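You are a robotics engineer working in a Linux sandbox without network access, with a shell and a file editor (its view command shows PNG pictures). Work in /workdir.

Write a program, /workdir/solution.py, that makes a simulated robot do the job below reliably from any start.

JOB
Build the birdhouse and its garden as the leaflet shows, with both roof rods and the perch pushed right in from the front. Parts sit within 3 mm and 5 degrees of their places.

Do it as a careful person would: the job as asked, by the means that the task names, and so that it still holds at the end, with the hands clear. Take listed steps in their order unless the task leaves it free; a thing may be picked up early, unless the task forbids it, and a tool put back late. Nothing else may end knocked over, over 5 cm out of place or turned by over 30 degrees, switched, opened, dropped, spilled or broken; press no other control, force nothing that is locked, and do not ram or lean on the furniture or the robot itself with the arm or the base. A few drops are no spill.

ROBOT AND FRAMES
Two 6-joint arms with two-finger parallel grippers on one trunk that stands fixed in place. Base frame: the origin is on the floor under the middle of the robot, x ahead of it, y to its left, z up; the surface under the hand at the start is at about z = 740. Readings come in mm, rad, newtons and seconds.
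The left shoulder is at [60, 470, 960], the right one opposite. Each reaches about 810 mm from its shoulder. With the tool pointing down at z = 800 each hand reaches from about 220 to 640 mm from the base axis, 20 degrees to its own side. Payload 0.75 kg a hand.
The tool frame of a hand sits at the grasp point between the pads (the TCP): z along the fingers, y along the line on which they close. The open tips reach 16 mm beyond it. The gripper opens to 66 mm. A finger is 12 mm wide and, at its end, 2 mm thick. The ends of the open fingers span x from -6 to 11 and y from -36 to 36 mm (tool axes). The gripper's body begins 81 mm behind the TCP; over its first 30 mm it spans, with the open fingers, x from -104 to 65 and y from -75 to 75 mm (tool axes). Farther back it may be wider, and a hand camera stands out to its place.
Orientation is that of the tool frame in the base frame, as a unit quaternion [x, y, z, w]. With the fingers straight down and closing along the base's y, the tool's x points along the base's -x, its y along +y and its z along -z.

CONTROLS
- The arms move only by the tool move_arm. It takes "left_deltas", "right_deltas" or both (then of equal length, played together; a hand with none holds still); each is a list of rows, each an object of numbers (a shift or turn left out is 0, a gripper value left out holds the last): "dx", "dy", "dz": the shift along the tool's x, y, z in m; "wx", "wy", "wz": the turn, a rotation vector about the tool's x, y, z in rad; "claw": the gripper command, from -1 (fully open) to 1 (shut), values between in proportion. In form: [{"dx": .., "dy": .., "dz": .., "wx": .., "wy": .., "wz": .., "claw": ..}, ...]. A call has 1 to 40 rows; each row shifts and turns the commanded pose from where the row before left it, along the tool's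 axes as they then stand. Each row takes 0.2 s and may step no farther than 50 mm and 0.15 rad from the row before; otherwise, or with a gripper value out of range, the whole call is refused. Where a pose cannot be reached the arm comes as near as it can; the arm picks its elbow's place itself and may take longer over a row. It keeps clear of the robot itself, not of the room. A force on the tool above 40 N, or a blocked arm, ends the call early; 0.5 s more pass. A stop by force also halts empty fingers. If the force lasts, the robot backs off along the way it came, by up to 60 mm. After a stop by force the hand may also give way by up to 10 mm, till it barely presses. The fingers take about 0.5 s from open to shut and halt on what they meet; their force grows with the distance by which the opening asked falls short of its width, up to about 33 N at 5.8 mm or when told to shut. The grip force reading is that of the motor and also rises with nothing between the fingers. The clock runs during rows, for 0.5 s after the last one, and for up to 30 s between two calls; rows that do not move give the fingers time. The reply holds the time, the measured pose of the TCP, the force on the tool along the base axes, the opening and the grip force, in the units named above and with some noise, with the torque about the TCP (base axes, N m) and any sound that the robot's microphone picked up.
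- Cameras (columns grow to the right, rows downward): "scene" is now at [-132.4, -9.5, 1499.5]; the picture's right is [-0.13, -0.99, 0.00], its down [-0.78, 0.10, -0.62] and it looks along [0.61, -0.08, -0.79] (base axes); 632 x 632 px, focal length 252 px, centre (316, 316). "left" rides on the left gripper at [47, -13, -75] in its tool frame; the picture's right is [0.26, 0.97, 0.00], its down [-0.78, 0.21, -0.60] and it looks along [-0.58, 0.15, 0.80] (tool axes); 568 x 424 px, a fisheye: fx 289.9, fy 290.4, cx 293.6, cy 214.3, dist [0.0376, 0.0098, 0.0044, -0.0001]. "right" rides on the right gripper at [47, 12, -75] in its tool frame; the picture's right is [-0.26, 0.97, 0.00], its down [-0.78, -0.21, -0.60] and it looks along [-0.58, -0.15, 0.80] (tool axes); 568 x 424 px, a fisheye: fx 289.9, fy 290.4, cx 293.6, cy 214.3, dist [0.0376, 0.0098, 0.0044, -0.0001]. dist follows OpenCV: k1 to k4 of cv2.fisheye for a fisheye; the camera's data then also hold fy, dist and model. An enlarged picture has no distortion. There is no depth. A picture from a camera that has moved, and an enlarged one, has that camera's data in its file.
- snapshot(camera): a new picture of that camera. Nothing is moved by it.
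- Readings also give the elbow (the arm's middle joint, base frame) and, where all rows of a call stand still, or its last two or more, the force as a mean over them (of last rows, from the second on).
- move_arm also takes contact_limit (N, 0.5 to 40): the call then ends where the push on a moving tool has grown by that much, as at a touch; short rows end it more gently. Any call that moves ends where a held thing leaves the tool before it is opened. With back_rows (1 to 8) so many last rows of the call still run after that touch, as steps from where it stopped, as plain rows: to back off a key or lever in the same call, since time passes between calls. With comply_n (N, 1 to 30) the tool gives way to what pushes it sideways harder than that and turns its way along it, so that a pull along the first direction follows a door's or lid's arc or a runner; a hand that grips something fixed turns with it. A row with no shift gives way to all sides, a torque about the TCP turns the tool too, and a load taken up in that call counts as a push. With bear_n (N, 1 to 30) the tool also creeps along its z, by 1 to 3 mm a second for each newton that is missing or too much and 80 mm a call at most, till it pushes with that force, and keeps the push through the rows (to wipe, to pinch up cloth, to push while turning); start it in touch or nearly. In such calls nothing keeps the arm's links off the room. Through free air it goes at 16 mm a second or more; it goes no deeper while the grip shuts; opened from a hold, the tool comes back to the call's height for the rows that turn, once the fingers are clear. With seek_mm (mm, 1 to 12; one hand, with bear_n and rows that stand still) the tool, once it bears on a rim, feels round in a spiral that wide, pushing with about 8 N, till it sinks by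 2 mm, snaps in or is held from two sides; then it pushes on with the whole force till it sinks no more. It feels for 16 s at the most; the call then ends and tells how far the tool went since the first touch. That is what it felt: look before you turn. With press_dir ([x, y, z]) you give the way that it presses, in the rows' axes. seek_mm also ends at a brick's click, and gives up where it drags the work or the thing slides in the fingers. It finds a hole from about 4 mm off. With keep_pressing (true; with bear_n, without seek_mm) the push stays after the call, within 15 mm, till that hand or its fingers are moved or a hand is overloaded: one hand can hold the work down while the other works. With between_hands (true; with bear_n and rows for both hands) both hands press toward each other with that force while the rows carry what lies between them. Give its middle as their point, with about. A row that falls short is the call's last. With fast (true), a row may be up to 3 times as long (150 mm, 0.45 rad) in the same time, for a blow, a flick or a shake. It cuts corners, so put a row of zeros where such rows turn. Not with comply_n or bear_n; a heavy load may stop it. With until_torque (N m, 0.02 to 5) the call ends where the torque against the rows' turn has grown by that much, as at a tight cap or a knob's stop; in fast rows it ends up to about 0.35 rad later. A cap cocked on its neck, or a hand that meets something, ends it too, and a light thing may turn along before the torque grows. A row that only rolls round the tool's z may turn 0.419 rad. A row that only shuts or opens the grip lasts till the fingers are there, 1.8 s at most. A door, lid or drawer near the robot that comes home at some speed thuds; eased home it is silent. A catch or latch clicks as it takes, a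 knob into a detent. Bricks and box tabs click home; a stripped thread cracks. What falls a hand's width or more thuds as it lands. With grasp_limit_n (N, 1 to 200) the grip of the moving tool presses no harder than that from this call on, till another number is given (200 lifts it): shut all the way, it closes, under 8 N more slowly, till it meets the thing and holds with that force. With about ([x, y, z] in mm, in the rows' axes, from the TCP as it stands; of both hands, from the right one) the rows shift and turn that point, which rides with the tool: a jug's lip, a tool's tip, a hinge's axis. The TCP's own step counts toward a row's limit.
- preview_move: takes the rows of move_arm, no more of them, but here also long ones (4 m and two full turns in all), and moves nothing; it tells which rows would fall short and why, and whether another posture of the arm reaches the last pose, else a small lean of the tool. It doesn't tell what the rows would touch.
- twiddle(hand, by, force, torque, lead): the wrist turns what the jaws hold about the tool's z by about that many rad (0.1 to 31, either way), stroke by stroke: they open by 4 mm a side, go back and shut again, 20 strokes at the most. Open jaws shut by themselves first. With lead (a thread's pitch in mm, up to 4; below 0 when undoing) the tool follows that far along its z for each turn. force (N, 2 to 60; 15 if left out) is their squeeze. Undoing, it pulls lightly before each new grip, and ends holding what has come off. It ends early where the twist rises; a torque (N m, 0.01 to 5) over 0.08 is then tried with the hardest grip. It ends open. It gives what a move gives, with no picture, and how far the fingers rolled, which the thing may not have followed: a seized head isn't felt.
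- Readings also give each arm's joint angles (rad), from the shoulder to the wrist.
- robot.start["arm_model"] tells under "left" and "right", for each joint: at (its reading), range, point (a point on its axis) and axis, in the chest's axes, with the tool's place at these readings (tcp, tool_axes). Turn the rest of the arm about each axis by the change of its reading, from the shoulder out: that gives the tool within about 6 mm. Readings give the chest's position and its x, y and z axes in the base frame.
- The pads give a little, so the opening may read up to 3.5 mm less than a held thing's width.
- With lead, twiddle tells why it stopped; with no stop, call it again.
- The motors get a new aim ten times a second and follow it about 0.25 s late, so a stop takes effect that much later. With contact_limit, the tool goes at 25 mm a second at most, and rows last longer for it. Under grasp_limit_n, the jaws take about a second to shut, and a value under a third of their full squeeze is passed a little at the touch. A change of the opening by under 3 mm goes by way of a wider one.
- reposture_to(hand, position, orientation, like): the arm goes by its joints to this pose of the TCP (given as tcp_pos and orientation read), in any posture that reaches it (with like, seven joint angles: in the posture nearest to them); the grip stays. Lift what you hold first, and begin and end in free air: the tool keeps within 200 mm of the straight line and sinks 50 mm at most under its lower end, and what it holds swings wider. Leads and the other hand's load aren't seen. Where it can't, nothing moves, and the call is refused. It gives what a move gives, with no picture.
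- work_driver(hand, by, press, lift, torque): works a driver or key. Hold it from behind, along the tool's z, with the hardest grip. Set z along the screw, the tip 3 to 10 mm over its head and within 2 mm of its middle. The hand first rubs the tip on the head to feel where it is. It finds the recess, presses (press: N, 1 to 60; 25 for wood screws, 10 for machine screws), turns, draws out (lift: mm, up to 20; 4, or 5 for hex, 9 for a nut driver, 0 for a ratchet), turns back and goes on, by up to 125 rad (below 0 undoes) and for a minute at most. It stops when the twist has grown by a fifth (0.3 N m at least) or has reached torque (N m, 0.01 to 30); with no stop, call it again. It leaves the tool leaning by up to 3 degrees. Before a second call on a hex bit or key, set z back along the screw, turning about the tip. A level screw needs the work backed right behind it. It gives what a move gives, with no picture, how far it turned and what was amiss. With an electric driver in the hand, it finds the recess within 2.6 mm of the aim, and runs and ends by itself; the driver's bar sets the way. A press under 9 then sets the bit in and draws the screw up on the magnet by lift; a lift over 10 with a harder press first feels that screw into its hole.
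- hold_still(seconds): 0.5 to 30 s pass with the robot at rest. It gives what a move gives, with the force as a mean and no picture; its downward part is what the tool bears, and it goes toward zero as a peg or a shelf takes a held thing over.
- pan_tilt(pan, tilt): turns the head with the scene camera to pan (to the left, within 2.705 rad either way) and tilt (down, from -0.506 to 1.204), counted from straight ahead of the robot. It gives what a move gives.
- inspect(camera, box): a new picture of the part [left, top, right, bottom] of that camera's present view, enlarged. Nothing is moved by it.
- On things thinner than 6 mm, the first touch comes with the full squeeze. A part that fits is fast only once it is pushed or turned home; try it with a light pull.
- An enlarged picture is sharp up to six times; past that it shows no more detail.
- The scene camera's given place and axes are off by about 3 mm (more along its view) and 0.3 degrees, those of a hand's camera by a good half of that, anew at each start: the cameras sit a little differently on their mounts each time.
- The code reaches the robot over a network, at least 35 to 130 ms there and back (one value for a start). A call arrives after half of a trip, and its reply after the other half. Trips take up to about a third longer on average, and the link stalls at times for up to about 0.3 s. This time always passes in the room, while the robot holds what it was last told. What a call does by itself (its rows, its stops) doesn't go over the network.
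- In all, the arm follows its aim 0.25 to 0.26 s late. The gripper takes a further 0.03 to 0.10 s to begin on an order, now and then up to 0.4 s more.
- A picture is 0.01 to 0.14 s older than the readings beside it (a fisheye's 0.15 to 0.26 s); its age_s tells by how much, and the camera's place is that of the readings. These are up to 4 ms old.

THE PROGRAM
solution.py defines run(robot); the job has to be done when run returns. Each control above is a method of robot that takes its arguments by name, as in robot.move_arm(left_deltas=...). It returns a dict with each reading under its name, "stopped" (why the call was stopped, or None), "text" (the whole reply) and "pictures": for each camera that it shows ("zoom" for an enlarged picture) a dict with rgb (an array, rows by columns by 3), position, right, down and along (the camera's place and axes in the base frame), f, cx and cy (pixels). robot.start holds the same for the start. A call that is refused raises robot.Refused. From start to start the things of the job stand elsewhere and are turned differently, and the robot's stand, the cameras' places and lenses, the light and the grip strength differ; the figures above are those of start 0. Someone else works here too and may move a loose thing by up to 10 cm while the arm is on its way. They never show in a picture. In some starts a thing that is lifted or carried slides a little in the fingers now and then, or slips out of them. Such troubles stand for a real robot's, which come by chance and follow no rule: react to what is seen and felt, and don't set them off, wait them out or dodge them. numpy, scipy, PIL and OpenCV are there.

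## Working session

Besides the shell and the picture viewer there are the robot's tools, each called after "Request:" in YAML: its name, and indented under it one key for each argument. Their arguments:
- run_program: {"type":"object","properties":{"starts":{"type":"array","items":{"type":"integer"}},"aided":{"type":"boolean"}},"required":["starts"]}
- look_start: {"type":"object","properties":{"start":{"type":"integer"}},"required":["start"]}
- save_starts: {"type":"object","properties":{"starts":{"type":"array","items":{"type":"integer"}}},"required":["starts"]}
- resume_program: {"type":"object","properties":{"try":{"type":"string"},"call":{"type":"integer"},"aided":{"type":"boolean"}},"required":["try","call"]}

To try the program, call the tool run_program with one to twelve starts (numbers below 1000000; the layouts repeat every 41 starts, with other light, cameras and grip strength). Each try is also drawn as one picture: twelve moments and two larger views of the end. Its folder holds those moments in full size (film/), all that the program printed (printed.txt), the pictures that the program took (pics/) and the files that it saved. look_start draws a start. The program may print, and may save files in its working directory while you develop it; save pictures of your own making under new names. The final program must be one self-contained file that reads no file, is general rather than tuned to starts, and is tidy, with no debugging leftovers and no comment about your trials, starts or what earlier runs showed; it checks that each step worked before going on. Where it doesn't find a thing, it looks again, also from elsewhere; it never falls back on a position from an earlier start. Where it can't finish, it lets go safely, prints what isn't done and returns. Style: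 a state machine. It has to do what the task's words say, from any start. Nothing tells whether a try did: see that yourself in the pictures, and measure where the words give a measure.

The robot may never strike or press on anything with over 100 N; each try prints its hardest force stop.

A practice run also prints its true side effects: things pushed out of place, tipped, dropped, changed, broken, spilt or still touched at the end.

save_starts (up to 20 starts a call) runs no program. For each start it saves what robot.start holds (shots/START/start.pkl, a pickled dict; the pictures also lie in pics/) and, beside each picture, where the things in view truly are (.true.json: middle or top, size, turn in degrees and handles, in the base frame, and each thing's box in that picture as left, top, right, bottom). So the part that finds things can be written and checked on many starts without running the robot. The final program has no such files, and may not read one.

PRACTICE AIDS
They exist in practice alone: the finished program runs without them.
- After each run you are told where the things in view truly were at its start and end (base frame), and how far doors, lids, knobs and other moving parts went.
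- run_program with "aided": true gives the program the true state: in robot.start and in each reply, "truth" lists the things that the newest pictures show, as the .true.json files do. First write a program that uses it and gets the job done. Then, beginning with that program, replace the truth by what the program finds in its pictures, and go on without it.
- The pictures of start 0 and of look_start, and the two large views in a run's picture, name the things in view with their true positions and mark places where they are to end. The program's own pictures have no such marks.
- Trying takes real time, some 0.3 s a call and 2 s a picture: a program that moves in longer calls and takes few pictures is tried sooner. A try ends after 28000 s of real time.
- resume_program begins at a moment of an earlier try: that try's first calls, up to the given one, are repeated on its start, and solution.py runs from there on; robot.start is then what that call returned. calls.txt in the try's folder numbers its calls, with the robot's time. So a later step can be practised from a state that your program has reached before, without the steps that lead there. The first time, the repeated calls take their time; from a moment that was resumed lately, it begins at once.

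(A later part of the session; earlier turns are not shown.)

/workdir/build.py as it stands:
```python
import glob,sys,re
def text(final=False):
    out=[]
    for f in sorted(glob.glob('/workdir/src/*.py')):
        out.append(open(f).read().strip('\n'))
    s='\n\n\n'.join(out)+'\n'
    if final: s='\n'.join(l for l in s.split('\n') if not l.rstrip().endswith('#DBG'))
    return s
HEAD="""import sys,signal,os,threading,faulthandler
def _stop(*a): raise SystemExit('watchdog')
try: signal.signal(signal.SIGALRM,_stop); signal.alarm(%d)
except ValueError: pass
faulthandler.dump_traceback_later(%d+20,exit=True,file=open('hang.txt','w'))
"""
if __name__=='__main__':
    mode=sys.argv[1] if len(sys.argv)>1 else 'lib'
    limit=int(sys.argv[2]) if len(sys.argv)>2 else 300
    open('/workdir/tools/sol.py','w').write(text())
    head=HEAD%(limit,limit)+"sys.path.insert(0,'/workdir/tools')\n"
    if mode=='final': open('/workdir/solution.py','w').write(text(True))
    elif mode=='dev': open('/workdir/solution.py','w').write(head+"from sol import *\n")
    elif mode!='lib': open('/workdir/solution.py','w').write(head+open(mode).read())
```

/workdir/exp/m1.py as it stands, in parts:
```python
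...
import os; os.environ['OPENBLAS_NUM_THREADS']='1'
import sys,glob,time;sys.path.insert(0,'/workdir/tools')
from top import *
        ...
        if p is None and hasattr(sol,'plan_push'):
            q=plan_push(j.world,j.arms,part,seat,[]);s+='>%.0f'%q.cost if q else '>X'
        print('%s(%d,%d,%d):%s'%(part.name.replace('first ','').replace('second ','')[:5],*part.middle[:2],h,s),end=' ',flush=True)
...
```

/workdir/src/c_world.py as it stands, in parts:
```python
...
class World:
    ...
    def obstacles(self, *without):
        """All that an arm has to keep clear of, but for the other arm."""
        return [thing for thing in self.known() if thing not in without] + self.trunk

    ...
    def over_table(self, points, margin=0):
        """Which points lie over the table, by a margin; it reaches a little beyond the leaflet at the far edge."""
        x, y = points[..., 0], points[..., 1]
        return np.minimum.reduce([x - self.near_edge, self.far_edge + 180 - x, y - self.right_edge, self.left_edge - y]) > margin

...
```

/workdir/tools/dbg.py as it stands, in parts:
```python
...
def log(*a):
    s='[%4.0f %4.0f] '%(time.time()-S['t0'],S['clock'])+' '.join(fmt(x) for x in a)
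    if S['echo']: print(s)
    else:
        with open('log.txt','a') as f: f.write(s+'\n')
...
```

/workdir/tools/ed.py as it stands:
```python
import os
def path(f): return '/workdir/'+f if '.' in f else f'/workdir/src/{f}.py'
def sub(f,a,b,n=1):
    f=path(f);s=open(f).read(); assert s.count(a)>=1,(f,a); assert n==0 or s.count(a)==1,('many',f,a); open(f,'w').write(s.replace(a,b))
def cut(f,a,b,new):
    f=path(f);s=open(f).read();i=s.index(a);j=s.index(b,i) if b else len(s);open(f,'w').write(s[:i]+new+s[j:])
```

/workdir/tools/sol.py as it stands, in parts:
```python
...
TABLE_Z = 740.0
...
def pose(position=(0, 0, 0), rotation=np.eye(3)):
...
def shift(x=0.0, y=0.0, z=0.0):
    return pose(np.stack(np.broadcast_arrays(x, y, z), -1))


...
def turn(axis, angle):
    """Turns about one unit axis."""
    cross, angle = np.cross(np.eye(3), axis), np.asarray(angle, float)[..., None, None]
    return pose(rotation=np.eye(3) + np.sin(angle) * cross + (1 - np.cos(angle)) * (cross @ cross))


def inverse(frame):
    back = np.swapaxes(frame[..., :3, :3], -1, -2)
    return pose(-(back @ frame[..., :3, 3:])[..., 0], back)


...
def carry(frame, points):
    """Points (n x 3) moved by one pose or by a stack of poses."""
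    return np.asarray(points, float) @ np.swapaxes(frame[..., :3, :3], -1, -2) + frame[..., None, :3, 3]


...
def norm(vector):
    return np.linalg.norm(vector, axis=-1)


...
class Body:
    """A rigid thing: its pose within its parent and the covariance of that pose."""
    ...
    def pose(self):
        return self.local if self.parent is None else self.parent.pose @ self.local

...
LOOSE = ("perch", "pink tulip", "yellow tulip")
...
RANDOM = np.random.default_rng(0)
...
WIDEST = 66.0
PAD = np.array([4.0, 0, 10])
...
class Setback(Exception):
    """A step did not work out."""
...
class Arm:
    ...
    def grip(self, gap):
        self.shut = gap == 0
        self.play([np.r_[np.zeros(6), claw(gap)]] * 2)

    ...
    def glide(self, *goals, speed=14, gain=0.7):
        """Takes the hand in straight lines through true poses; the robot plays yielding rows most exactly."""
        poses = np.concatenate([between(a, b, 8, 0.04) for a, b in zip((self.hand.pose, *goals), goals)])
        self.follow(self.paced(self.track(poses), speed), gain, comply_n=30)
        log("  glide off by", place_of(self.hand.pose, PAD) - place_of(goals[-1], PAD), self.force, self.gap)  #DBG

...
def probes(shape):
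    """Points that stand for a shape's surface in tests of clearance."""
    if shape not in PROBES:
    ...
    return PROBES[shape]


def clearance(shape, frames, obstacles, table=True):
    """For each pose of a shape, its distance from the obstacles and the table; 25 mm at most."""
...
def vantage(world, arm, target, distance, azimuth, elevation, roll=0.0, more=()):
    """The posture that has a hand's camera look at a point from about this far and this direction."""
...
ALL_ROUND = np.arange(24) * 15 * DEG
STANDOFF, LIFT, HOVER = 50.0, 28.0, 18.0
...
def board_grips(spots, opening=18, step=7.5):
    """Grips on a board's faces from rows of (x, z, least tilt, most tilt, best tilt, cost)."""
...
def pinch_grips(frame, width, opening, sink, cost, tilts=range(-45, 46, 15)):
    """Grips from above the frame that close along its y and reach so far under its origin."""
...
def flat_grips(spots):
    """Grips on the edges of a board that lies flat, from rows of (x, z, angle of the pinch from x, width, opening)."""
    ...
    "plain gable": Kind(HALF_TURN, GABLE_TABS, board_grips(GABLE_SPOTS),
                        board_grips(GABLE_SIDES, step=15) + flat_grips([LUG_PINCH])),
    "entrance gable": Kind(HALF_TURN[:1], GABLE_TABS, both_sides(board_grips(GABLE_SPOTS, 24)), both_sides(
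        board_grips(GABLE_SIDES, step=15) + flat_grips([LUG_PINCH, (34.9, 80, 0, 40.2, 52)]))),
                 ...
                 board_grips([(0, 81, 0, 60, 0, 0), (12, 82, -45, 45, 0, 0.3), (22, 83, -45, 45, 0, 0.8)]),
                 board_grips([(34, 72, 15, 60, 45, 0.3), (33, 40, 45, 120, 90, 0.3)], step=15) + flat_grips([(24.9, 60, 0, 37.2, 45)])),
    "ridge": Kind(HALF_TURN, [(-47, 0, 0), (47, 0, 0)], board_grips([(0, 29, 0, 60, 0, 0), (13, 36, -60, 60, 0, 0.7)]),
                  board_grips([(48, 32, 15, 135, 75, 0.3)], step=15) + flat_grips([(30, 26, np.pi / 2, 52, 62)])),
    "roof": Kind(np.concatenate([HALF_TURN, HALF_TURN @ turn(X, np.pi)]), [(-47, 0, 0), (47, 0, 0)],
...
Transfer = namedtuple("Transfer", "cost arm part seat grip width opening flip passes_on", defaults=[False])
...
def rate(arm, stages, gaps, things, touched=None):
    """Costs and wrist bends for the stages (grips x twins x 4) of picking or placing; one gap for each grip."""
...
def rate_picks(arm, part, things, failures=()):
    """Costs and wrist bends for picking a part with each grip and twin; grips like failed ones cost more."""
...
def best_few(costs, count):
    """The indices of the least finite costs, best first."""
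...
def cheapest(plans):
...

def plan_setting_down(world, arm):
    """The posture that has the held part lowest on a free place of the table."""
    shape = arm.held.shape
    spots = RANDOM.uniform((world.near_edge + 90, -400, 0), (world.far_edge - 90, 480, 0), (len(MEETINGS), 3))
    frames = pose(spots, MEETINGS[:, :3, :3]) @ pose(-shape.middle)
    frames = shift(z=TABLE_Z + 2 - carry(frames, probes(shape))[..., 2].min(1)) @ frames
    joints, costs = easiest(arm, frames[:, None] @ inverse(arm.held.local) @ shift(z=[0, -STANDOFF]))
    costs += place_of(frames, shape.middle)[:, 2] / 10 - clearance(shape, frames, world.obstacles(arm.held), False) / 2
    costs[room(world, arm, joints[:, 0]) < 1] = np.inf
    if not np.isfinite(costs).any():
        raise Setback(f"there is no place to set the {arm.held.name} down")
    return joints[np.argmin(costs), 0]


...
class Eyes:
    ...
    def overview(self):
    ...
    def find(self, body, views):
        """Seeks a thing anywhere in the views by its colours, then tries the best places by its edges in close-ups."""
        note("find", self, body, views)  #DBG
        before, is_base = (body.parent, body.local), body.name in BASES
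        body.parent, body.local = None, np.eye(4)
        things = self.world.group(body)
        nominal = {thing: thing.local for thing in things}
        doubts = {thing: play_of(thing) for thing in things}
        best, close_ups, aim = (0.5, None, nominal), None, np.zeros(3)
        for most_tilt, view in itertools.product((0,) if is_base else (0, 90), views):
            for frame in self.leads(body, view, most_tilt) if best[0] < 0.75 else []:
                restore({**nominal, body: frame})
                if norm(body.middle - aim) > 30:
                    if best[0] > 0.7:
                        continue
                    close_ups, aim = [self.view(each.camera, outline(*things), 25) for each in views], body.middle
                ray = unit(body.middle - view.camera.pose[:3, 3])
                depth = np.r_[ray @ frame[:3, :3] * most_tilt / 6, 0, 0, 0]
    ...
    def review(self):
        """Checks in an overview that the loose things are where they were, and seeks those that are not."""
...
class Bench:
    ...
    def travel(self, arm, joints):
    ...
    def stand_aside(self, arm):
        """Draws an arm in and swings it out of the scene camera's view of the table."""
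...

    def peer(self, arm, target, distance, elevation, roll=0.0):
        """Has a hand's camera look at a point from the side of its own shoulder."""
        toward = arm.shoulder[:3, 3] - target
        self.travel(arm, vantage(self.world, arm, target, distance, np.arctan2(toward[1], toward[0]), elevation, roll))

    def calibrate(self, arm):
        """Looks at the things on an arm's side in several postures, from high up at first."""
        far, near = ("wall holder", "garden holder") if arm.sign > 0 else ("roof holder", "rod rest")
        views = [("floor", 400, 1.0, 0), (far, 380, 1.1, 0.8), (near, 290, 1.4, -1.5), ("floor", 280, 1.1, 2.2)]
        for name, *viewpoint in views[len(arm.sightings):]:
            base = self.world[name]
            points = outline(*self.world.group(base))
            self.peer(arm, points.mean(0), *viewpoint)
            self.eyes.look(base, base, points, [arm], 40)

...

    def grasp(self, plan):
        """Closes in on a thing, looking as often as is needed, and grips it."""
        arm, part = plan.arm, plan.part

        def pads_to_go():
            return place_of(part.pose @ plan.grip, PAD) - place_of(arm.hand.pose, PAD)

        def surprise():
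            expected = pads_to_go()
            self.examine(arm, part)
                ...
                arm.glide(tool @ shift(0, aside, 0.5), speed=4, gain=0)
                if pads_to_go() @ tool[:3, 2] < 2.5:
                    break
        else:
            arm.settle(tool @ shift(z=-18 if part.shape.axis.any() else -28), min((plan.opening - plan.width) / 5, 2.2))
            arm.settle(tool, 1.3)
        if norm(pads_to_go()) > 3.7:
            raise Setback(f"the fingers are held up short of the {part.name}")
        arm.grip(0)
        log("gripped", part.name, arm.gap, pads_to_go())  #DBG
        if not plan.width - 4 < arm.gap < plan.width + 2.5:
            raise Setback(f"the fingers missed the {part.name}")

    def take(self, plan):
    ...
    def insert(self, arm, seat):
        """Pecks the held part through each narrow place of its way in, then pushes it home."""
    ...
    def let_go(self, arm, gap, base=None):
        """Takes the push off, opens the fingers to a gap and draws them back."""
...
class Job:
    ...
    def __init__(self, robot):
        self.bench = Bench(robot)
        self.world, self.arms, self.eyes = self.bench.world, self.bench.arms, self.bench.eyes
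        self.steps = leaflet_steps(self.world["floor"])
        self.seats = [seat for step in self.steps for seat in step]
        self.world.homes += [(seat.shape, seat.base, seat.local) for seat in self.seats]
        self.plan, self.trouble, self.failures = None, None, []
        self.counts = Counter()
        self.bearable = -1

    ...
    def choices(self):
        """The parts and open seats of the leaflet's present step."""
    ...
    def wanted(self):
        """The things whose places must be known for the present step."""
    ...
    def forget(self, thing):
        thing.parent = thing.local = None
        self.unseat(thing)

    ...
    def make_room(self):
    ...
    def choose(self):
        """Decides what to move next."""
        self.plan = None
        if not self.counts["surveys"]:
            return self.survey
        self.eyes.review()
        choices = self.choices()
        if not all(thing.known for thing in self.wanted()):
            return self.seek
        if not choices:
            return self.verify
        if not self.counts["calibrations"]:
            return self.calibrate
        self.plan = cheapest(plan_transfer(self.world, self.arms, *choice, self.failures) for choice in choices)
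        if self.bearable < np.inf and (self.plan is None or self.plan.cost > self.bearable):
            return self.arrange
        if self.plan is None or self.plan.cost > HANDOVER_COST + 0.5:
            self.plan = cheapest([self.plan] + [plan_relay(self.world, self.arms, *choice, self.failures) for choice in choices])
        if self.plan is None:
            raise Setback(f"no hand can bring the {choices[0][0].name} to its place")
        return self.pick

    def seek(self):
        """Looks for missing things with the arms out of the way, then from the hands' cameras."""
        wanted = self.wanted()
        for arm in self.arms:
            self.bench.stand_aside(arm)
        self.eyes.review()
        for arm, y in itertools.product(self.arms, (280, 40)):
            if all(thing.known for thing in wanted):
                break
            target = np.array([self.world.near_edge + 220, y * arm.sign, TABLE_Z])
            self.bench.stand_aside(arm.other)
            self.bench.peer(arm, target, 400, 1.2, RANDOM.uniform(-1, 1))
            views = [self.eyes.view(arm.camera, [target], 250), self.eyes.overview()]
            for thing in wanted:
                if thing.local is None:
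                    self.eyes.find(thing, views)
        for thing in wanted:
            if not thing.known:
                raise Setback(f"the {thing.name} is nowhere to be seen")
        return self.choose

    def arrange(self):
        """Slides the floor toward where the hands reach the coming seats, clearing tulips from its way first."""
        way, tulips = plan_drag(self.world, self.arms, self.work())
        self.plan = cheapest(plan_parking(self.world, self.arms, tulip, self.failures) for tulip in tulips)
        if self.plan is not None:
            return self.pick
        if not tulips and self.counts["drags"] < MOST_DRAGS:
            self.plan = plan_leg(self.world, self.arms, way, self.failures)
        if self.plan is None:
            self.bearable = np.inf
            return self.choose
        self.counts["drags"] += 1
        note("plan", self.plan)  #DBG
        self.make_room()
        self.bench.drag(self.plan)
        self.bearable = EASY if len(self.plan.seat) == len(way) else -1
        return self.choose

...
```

```bash
cd /workdir && cat > /tmp/e6.py <<'EOF'
import sys;sys.path.insert(0,'/workdir/tools')
from ed import *
sub('f_plan','''step=15) + flat_grips([(24.9, 60, 0, 37.2, 45)])),''','''step=15)
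                 + flat_grips([(24.9, 60, 0, 37.2, 45), (0, 78.8, np.pi / 2, 24.5, 33)])),''')
sub('f_plan','''step=15) + flat_grips([(30, 26, np.pi / 2, 52, 62)])),''','''step=15)
                  + flat_grips([(30, 26, np.pi / 2, 52, 62), (58, 4, 0, 14.1, 18.8)])),''')
sub('f_plan','board_grips([(48, 32, 15, 135, 75, 0.3)], step=15)','board_grips([(48, 32, 15, 135, 75, 0.3), (25, 12, 135, 225, 180, 0.5)], step=15)')
sub('f_plan','''def plan_setting_down(''','''def plan_push(world, arms, part):
    """A stroke of the shut fingertips that slides a part to where it can be picked."""
    shape, middle, things, plans = part.shape, part.middle, world.obstacles(part), []
    points = carry(part.pose, probes(shape))
    pinches = np.array([frame for frame, *_ in pinch_grips(pose(), 0, 0, -1.5, 0)])
    leans = turn(Z, ALL_ROUND[::2, None]) @ pinches @ pose(-PAD)
    for way in turn(Z, ALL_ROUND)[:, :3, 0]:
        strokes = np.outer(np.arange(10, 130, 10), way)
        free = (clearance(shape, pose(strokes + 3 * Z) @ part.pose, things, False) > 0) & world.over_table(middle + strokes, 50)
        in_line = points[np.abs(np.cross(points - middle, way)[:, 2]) < 9]
        behind = middle + way * (((in_line - middle) @ way).min() - 10)
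        tools = shift(*behind[:2], points[:, 2].min()) @ leans
        for arm, stroke in itertools.product(arms, strokes[np.minimum.accumulate(free)][2::4]):
            stages = np.stack([tools @ shift(z=-STANDOFF), tools, pose(stroke / 2) @ tools, pose(stroke) @ tools], -3)
            costs, flips = rate(arm, stages, np.full(len(tools), 2), things + [part], part)
            for index in best_few(costs, 1):
                moved = Body(part.name, shape, None, pose(stroke) @ part.pose)
                cost = costs[index] + 2 * rate_picks(arm, moved, things + [moved])[0].min() + norm(stroke) / 100
                plans.append(Transfer(cost, arm, part, stroke + 5 * way, inverse(part.pose) @ tools[index], -10, 2, flips[index]))
    return cheapest(plans)


def plan_setting_down(''')
sub('h_hands','''    def grasp(self, plan):
        """Closes in on a thing, looking as often as is needed, and grips it."""''','''    def close_in(self, plan):
        """Brings the fingers to their place at a thing, looking as often as is needed."""''')
sub('h_hands','''        arm.grip(0)
        log("gripped", part.name, arm.gap, pads_to_go())  #DBG
        if not plan.width - 4 < arm.gap < plan.width + 2.5:
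            raise Setback(f"the fingers missed the {part.name}")
''','''        log("closed in", part.name, pads_to_go())  #DBG

    def grasp(self, plan):
        self.close_in(plan)
        plan.arm.grip(0)
        log("gripped", plan.part.name, plan.arm.gap)  #DBG
        if not plan.width - 4 < plan.arm.gap < plan.width + 2.5:
            raise Setback(f"the fingers missed the {plan.part.name}")

    def push(self, plan):
        self.close_in(plan)
        plan.arm.way_back = None
        plan.arm.glide(pose(plan.seat) @ plan.part.pose @ plan.grip, speed=7, gain=0)
        self.let_go(plan.arm, plan.opening)
''')
sub('h_hands','''    def peer(self, arm, target, distance, elevation, roll=0.0):
        """Has a hand's camera look at a point from the side of its own shoulder."""
        toward = arm.shoulder[:3, 3] - target
        self.travel(arm, vantage(self.world, arm, target, distance, np.arctan2(toward[1], toward[0]), elevation, roll))

''','''    def scout(self, arm, spot, distance):
        """Views of a spot on the table from a hand's side and from the head."""
        target, azimuth = np.r_[spot[:2], TABLE_Z + 40], RANDOM.uniform(1.7, 2.3) * arm.sign
        self.stand_aside(arm.other)
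        self.travel(arm, vantage(self.world, arm, target, distance, azimuth, RANDOM.uniform(0.75, 1.1)))
        arm.grip(WIDEST)
        return [self.eyes.view(arm.camera, [target], 0.6 * distance), self.eyes.overview()]

''')
sub('h_hands','''        for name, *viewpoint in views[len(arm.sightings):]:''','''        for name, distance, elevation, roll in views[len(arm.sightings):]:''')
sub('h_hands','''            self.peer(arm, points.mean(0), *viewpoint)
''','''            x, y, _ = arm.shoulder[:3, 3] - points.mean(0)
            self.travel(arm, vantage(self.world, arm, points.mean(0), distance, np.arctan2(y, x), elevation, roll))
''')
cut('i_job','    def seek(self','    def arrange(','''    def seek(self):
        """Looks for a missing thing with the arms out of the way, then from the hands: where it was last, then all over."""
        thing = next(thing for thing in self.wanted() if thing.local is None)
        for arm in self.arms:
            self.bench.stand_aside(arm)
        self.eyes.review()
        spots = [(arm, (self.world.near_edge + 220, y * arm.sign), 420) for arm in self.arms for y in (300, 40)]
        if thing in self.lost_at:
            spot = self.lost_at[thing]
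            spots = [(arm, spot, 330) for arm in sorted(self.arms, key=lambda arm: -arm.sign * spot[1])] + spots
        for arm, spot, distance in spots:
            if not thing.known and spot[1] * arm.sign > -150:
                self.eyes.find(thing, self.bench.scout(arm, spot, distance))
        if not thing.known:
            raise Setback(f"the {thing.name} is nowhere to be seen")
        return self.choose

    def dislodge(self):
        """Pushes a part that no hand can fetch to a better spot."""
        part = self.choices()[0][0]
        self.bearable = -1
        if part.parent is None:
            self.plan = plan_push(self.world, self.arms, part)
        if self.plan is None:
            self.forget(part)
            raise Setback(f"no hand can bring the {part.name} to its place")
        log("  plan push", part.name, self.plan.seat, self.plan.cost)  #DBG
        self.make_room()
        self.bench.push(self.plan)
        self.forget(part)
        return self.choose

''')
sub('i_job','''        if self.plan is None:
            raise Setback(f"no hand can bring the {choices[0][0].name} to its place")
        return self.pick
''','''        return self.dislodge if self.plan is None else self.pick
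''')
sub('i_job','''        thing.parent = thing.local = None
''','''        if thing.known:
            self.lost_at[thing] = thing.middle
        thing.parent = thing.local = None
''')
sub('i_job','self.plan, self.trouble, self.failures = None, None, []','self.plan, self.trouble, self.failures, self.lost_at = None, None, [], {}')
sub('g_eyes','''        for most_tilt, view in itertools.product((0,) if is_base else (0, 90), views):''','''        may_lean = not is_base and (len(views) > 1 or body.name in LOOSE)
        for most_tilt, view in itertools.product((0, 90) if may_lean else (0,), views):''')
sub('exp/m1.py','part,seat,[]);s+=','part);s+=')
EOF
python3 /tmp/e6.py; python3 build.py;  time (timeout 550 python3 exp/m1.py 2 5 7 10 > /tmp/a.txt 2>&1 & timeout 550 python3 exp/m1.py 11 12 13 15 > /tmp/b.txt 2>&1; wait); cat /tmp/a.txt /tmp/b.txt | tr ' ' '\n' | grep -v ':[0-9]*$' | tr '\n' ' '
```

```text
plain(610,147,0):NO0>X ridge(615,-25,0):NO0>X roof  roof fence(341,52,17):NO0>X  roof (489,-62,17):NO0>8 perch(426,36,17):NO0>4  roof  roof fence(343,-49,17):NO0>X  roof yello(388,174,0):NO0>X  roof  roof rod(270,-71,17):NO0>7 yello(279,33,17):NO0>X  
real	0m50.067s
user	1m37.519s
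sys	0m0.418s
```

```bash
cd /workdir && wc -l src/*.py && cat build.py && cat exp/dev.py && cat src/i_job.py
```

```text
   138 src/a_geometry.py
   319 src/b_shapes.py
    70 src/c_world.py
   320 src/d_vision.py
   317 src/e_arm.py
   599 src/f_plan.py
   200 src/g_eyes.py
   251 src/h_hands.py
   290 src/i_job.py
  2504 total
import glob,sys,re
def text(final=False):
    out=[]
    for f in sorted(glob.glob('/workdir/src/*.py')):
        out.append(open(f).read().strip('\n'))
    s='\n\n\n'.join(out)+'\n'
    if final: s='\n'.join(l for l in s.split('\n') if not l.rstrip().endswith('#DBG'))
    return s
HEAD="""import sys,signal,os,threading,faulthandler
def _stop(*a): raise SystemExit('watchdog')
try: signal.signal(signal.SIGALRM,_stop); signal.alarm(%d)
except ValueError: pass
faulthandler.dump_traceback_later(%d+20,exit=True,file=open('hang.txt','w'))
"""
if __name__=='__main__':
    mode=sys.argv[1] if len(sys.argv)>1 else 'lib'
    limit=int(sys.argv[2]) if len(sys.argv)>2 else 300
    open('/workdir/tools/sol.py','w').write(text())
    head=HEAD%(limit,limit)+"sys.path.insert(0,'/workdir/tools')\n"
    if mode=='final': open('/workdir/solution.py','w').write(text(True))
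    elif mode=='dev': open('/workdir/solution.py','w').write(head+"from sol import *\n")
    elif mode!='lib': open('/workdir/solution.py','w').write(head+open(mode).read())
import os; os.environ['OPENBLAS_NUM_THREADS']='1'
import sol,dbg,traceback,cv2
cv2.setNumThreads(1)
said=[]
sol.print=lambda *a: said.append(' '.join(map(str,a)))
RESUME=None
STOP=None
def hook(job,state):
    if STOP and state=='choose' and all(s.done for s in job.seats if STOP in s.name): raise SystemExit('stop')
DROP=0
def inject(robot):
    import numpy as np
    rng=np.random.default_rng(int(abs(sum(robot.start['left_tcp_pos'])*10))+int(robot.start['pictures']['scene']['f']*100))
    todo=[n for l in sol.STOCK.values() for n,_,_ in l if rng.random()<DROP];dbg.log('TODROP',todo)
    old=sol.Bench.travel
    def travel(self,arm,joints):
        if arm.held is not None and arm.held.name in todo:
            todo.remove(arm.held.name);path=arm.paced(sol.route(self.world,arm,joints),36);k=int((len(path)+1)*rng.random())
            if k: arm.follow(path[:k])
            dbg.log('INJECT',arm.held.name,arm.held.middle)
            arm.grip(arm.gap+16);arm.grip(0);raise sol.Setback('injected drop of '+arm.held.name)
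        old(self,arm,joints)
    sol.Bench.travel=travel
def run(robot):
    if DROP and not RESUME: inject(robot)
    r=dbg.Counting(robot);dbg.S['hook']=hook;job=None
    try:
        if RESUME:
            job=dbg.load(RESUME);_,n,state=os.path.basename(RESUME)[:-4].split('_',2);r.calls=int(n)
            job.run(getattr(job,state))
        else:
            job=sol.Job(r);job.run(job.survey)
    except BaseException as e:
        dbg.log('CRASH',traceback.format_exc());print('CRASH',repr(e))
    print('done',sum(s.done for s in job.seats),'setbacks',len(said),said[-1:] )
# ---------------------------------------------------------------- the job

EASY = 2.5
FIRST_ROD = 7
MOST_SETBACKS, MOST_DRAGS, MOST_STATES = 9, 14, 400


class Job:
    """The state machine. Each state is a method that returns the next one; a setback leads to `recover`."""

    def __init__(self, robot):
        self.bench = Bench(robot)
        self.world, self.arms, self.eyes = self.bench.world, self.bench.arms, self.bench.eyes
        self.steps = leaflet_steps(self.world["floor"])
        self.seats = [seat for step in self.steps for seat in step]
        self.world.homes += [(seat.shape, seat.base, seat.local) for seat in self.seats]
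        self.plan, self.trouble, self.failures, self.lost_at = None, None, [], {}
        self.counts = Counter()
        self.bearable = -1

    @property
    def troubles(self):
        return Setback, self.eyes.robot.Refused, ValueError

    def run(self, state):
        for _ in range(MOST_STATES):
            note("state", self, state.__name__)  #DBG
            try:
                state = state()
            except self.troubles as trouble:
                print(f"{state.__name__}: {trouble}")
                log("SETBACK", state.__name__, trouble, "" if isinstance(trouble, Setback) else __import__("traceback").format_exc())  #DBG
                self.counts["setbacks"] += 1
                self.trouble, state = trouble, self.recover
            if state is None or self.counts["setbacks"] > MOST_SETBACKS:
                break
        self.finish()

    def parts_for(self, seat):
        if seat.part is not None:
            return [seat.part]
        return [part for part in self.world.things.values()
                if part.shape is seat.shape and all(other.part is not part for other in self.seats)]

    def work(self):
        """The open seats in their order, each with a part for it."""
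        pairs = {}
        for seat in self.seats:
            if not seat.done:
                pairs[next(part for part in self.parts_for(seat) if part not in pairs)] = seat
        return list(pairs.items())

    def choices(self):
        """The parts and open seats of the leaflet's present step."""
        step = next((step for step in self.steps if not all(seat.done for seat in step)), [])
        return [(part, seat) for seat in step if not seat.done for part in self.parts_for(seat)]

    def wanted(self):
        """The things whose places must be known for the present step."""
        return [self.world[name] for name in BASES] + [part for part, _ in self.choices()]

    def forget(self, thing):
        if thing.known:
            self.lost_at[thing] = thing.middle
        thing.parent = thing.local = None
        self.unseat(thing)

    def unseat(self, part):
        for seat in self.seats:
            if seat.part is part:
                seat.part, seat.done = None, False

    def make_room(self):
        plan = self.plan
        self.bench.watch(plan.arm.other, plan.arm.solve(pick_stages(plan.part.pose @ plan.grip), plan.flip))

    def survey(self):
        for arm in self.arms:
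            self.bench.stand_aside(arm)
        self.eyes.survey()
        self.counts["surveys"] += 1
        return self.choose

    def calibrate(self):
        for arm in self.arms:
            self.bench.stand_aside(arm.other)
            self.bench.calibrate(arm)
        self.counts["calibrations"] += 1
        return self.choose

    def choose(self):
        """Decides what to move next."""
        self.plan = None
        if not self.counts["surveys"]:
            return self.survey
        self.eyes.review()
        choices = self.choices()
        if not all(thing.known for thing in self.wanted()):
            return self.seek
        if not choices:
            return self.verify
        if not self.counts["calibrations"]:
            return self.calibrate
        self.plan = cheapest(plan_transfer(self.world, self.arms, *choice, self.failures) for choice in choices)
        if self.bearable < np.inf and (self.plan is None or self.plan.cost > self.bearable):
            return self.arrange
        if self.plan is None or self.plan.cost > HANDOVER_COST + 0.5:
            self.plan = cheapest([self.plan] + [plan_relay(self.world, self.arms, *choice, self.failures) for choice in choices])
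        return self.dislodge if self.plan is None else self.pick

    def seek(self):
        """Looks for a missing thing with the arms out of the way, then from the hands: where it was last, then all over."""
        thing = next(thing for thing in self.wanted() if thing.local is None)
        for arm in self.arms:
            self.bench.stand_aside(arm)
        self.eyes.review()
        spots = [(arm, (self.world.near_edge + 220, y * arm.sign), 420) for arm in self.arms for y in (300, 40)]
        if thing in self.lost_at:
            spot = self.lost_at[thing]
            spots = [(arm, spot, 330) for arm in sorted(self.arms, key=lambda arm: -arm.sign * spot[1])] + spots
        for arm, spot, distance in spots:
            if not thing.known and spot[1] * arm.sign > -150:
                self.eyes.find(thing, self.bench.scout(arm, spot, distance))
        if not thing.known:
            raise Setback(f"the {thing.name} is nowhere to be seen")
        return self.choose

    def dislodge(self):
        """Pushes a part that no hand can fetch to a better spot."""
        part = self.choices()[0][0]
        self.bearable = -1
        if part.parent is None:
            self.plan = plan_push(self.world, self.arms, part)
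        if self.plan is None:
            self.forget(part)
            raise Setback(f"no hand can bring the {part.name} to its place")
        log("  plan push", part.name, self.plan.seat, self.plan.cost)  #DBG
        self.make_room()
        self.bench.push(self.plan)
        self.forget(part)
        return self.choose

    def arrange(self):
        """Slides the floor toward where the hands reach the coming seats, clearing tulips from its way first."""
        way, tulips = plan_drag(self.world, self.arms, self.work())
        self.plan = cheapest(plan_parking(self.world, self.arms, tulip, self.failures) for tulip in tulips)
        if self.plan is not None:
            return self.pick
        if not tulips and self.counts["drags"] < MOST_DRAGS:
            self.plan = plan_leg(self.world, self.arms, way, self.failures)
        if self.plan is None:
            self.bearable = np.inf
            return self.choose
        self.counts["drags"] += 1
        note("plan", self.plan)  #DBG
        self.make_room()
        self.bench.drag(self.plan)
        self.bearable = EASY if len(self.plan.seat) == len(way) else -1
        return self.choose

    def pick(self):
        plan = self.plan
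        note("plan", plan)  #DBG
        self.make_room()
        self.bench.take(plan)
        if plan.seat.part is not plan.part:
            self.bench.draw_out(plan.arm, Z, LIFT)
            return self.bring
        self.unseat(plan.part)
        self.counts[plan.seat] += 1
        miss = plan.seat.miss(plan.part.pose)
        in_line = miss.aside < 3 and miss.turned < 8 * DEG
        return self.place if in_line and self.counts[plan.seat] % 3 and not plan.passes_on else self.withdraw

    def withdraw(self):
        """Takes the held part out of its seat for a new try; one that sticks is left there."""
        if not self.bench.withdraw(self.plan.arm, self.plan.seat):
            return self.release
        self.eyes.review()
        return self.bring

    def bring(self):
        plan = self.plan
        placing = None if plan.passes_on else plan_placing(self.world, plan.arm, plan.seat)
        if placing is None:
            return self.pass_on
        self.bench.bring(plan.arm, plan.seat, *placing)
        return self.place

    def pass_on(self):
        """Gives the part to the other hand, which can bring it to its seat."""
        giving = self.plan._replace(grip=inverse(self.plan.part.local))
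        taking, held_out = plan_handover(self.world, giving, rate_holds(self.world, self.arms, giving.part, giving.seat))
        if taking is None:
            raise Setback(f"the {giving.part.name} cannot go in as it is held")
        note("plan", taking)  #DBG
        try:
            self.bench.hand_over(giving, held_out, taking)
        finally:
            if taking.arm.held is not None:
                self.plan = taking
        return self.bring

    def place(self):
        self.bench.insert(self.plan.arm, self.plan.seat)
        return self.release

    def release(self):
        plan = self.plan
        plan.seat.part = plan.part
        self.bench.let_go(plan.arm, min(plan.width + 6, plan.opening), plan.seat.base)
        return self.check

    def measure(self, seat, millimetres, degrees):
        """Looks whether a seat's part sits within these bounds; if not, the seat is open again."""
        seat.done = False
        self.bench.oversee(seat.part, seat)
        if seat.holds(seat.part.pose, millimetres, degrees):
            seat.part.local, seat.done = seat.local, True

    def check(self):
        """Looks whether the part sits, and whether the boards that the ridge does not yet tie still stand upright."""
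        seat, self.plan = self.plan.seat, None
        if seat not in self.seats:
            self.bench.oversee(seat.part, seat)
            return self.choose
        standing = self.seats[:4] if seat in self.seats[:4] else []
        self.measure(seat, 2, 1.5 if standing else 3.5)
        if not seat.done:
            raise Setback(f"the {seat.name} does not sit right")
        log("DONE", seat.name)  #DBG
        self.counts["setbacks"], self.bearable = 0, EASY
        for other in [other for other in standing if other.done and other is not seat]:
            if other.part.sighted is None or not other.holds(other.part.sighted, 2, 1.5):
                self.measure(other, 2, 1.5)
                log("LEANS", other.name, not other.done)  #DBG
        return self.choose

    def verify(self):
        """Measures every part of the finished house; those that others do not lock can still be put right."""
        for arm in sorted(self.arms, key=lambda arm: norm(arm.hand.pose[:3, 3] - self.world["floor"].middle)):
            self.bench.watch(arm)
        for seat in reversed(self.seats):
            with contextlib.suppress(Unseen):
                self.measure(seat, 2.5, 4.2)
            if not seat.done and seat in self.seats[FIRST_ROD:]:
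                return self.choose
        return None

    def recover(self):
        """Gets the hand out of where it is and forgets what has turned out wrong."""
        plan, bench = self.plan, self.bench
        if isinstance(self.trouble, Unseen) and all(arm.held is not self.trouble.thing for arm in self.arms):
            self.counts[self.trouble.thing] += 1
            if self.counts[self.trouble.thing] % 2 == 0:
                self.forget(self.trouble.thing)
        if plan is None:
            return self.choose
        arm = plan.arm
        self.failures.append(plan)
        if arm.held is not None and arm.gap < plan.width - 4:
            self.forget(arm.held)
            arm.held = None
        for each in self.arms:
            if each.held is None and each.shut:
                bench.let_go(each, each.gap + 4.5)
            bench.back_off(each)
        if arm.held is not None:
            return self.withdraw
        self.plan = None
        bench.stand_aside(arm)
        return self.choose

    def finish(self):
        """Takes the hands clear and tells what is not done."""
        for arm in self.arms:
            try:
                self.bench.back_off(arm)
                if arm.held is not None:
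                    self.bench.set_down(arm)
                self.bench.stand_aside(arm)
            except self.troubles as trouble:
                print(f"finish: {trouble}")
        missing = [seat.name for seat in self.seats if not seat.done]
        print("Not done: " + ", ".join(missing) + "." if missing else "The birdhouse and its garden are built.")


def run(robot):
    job = Job(robot)
    job.run(job.survey)
```

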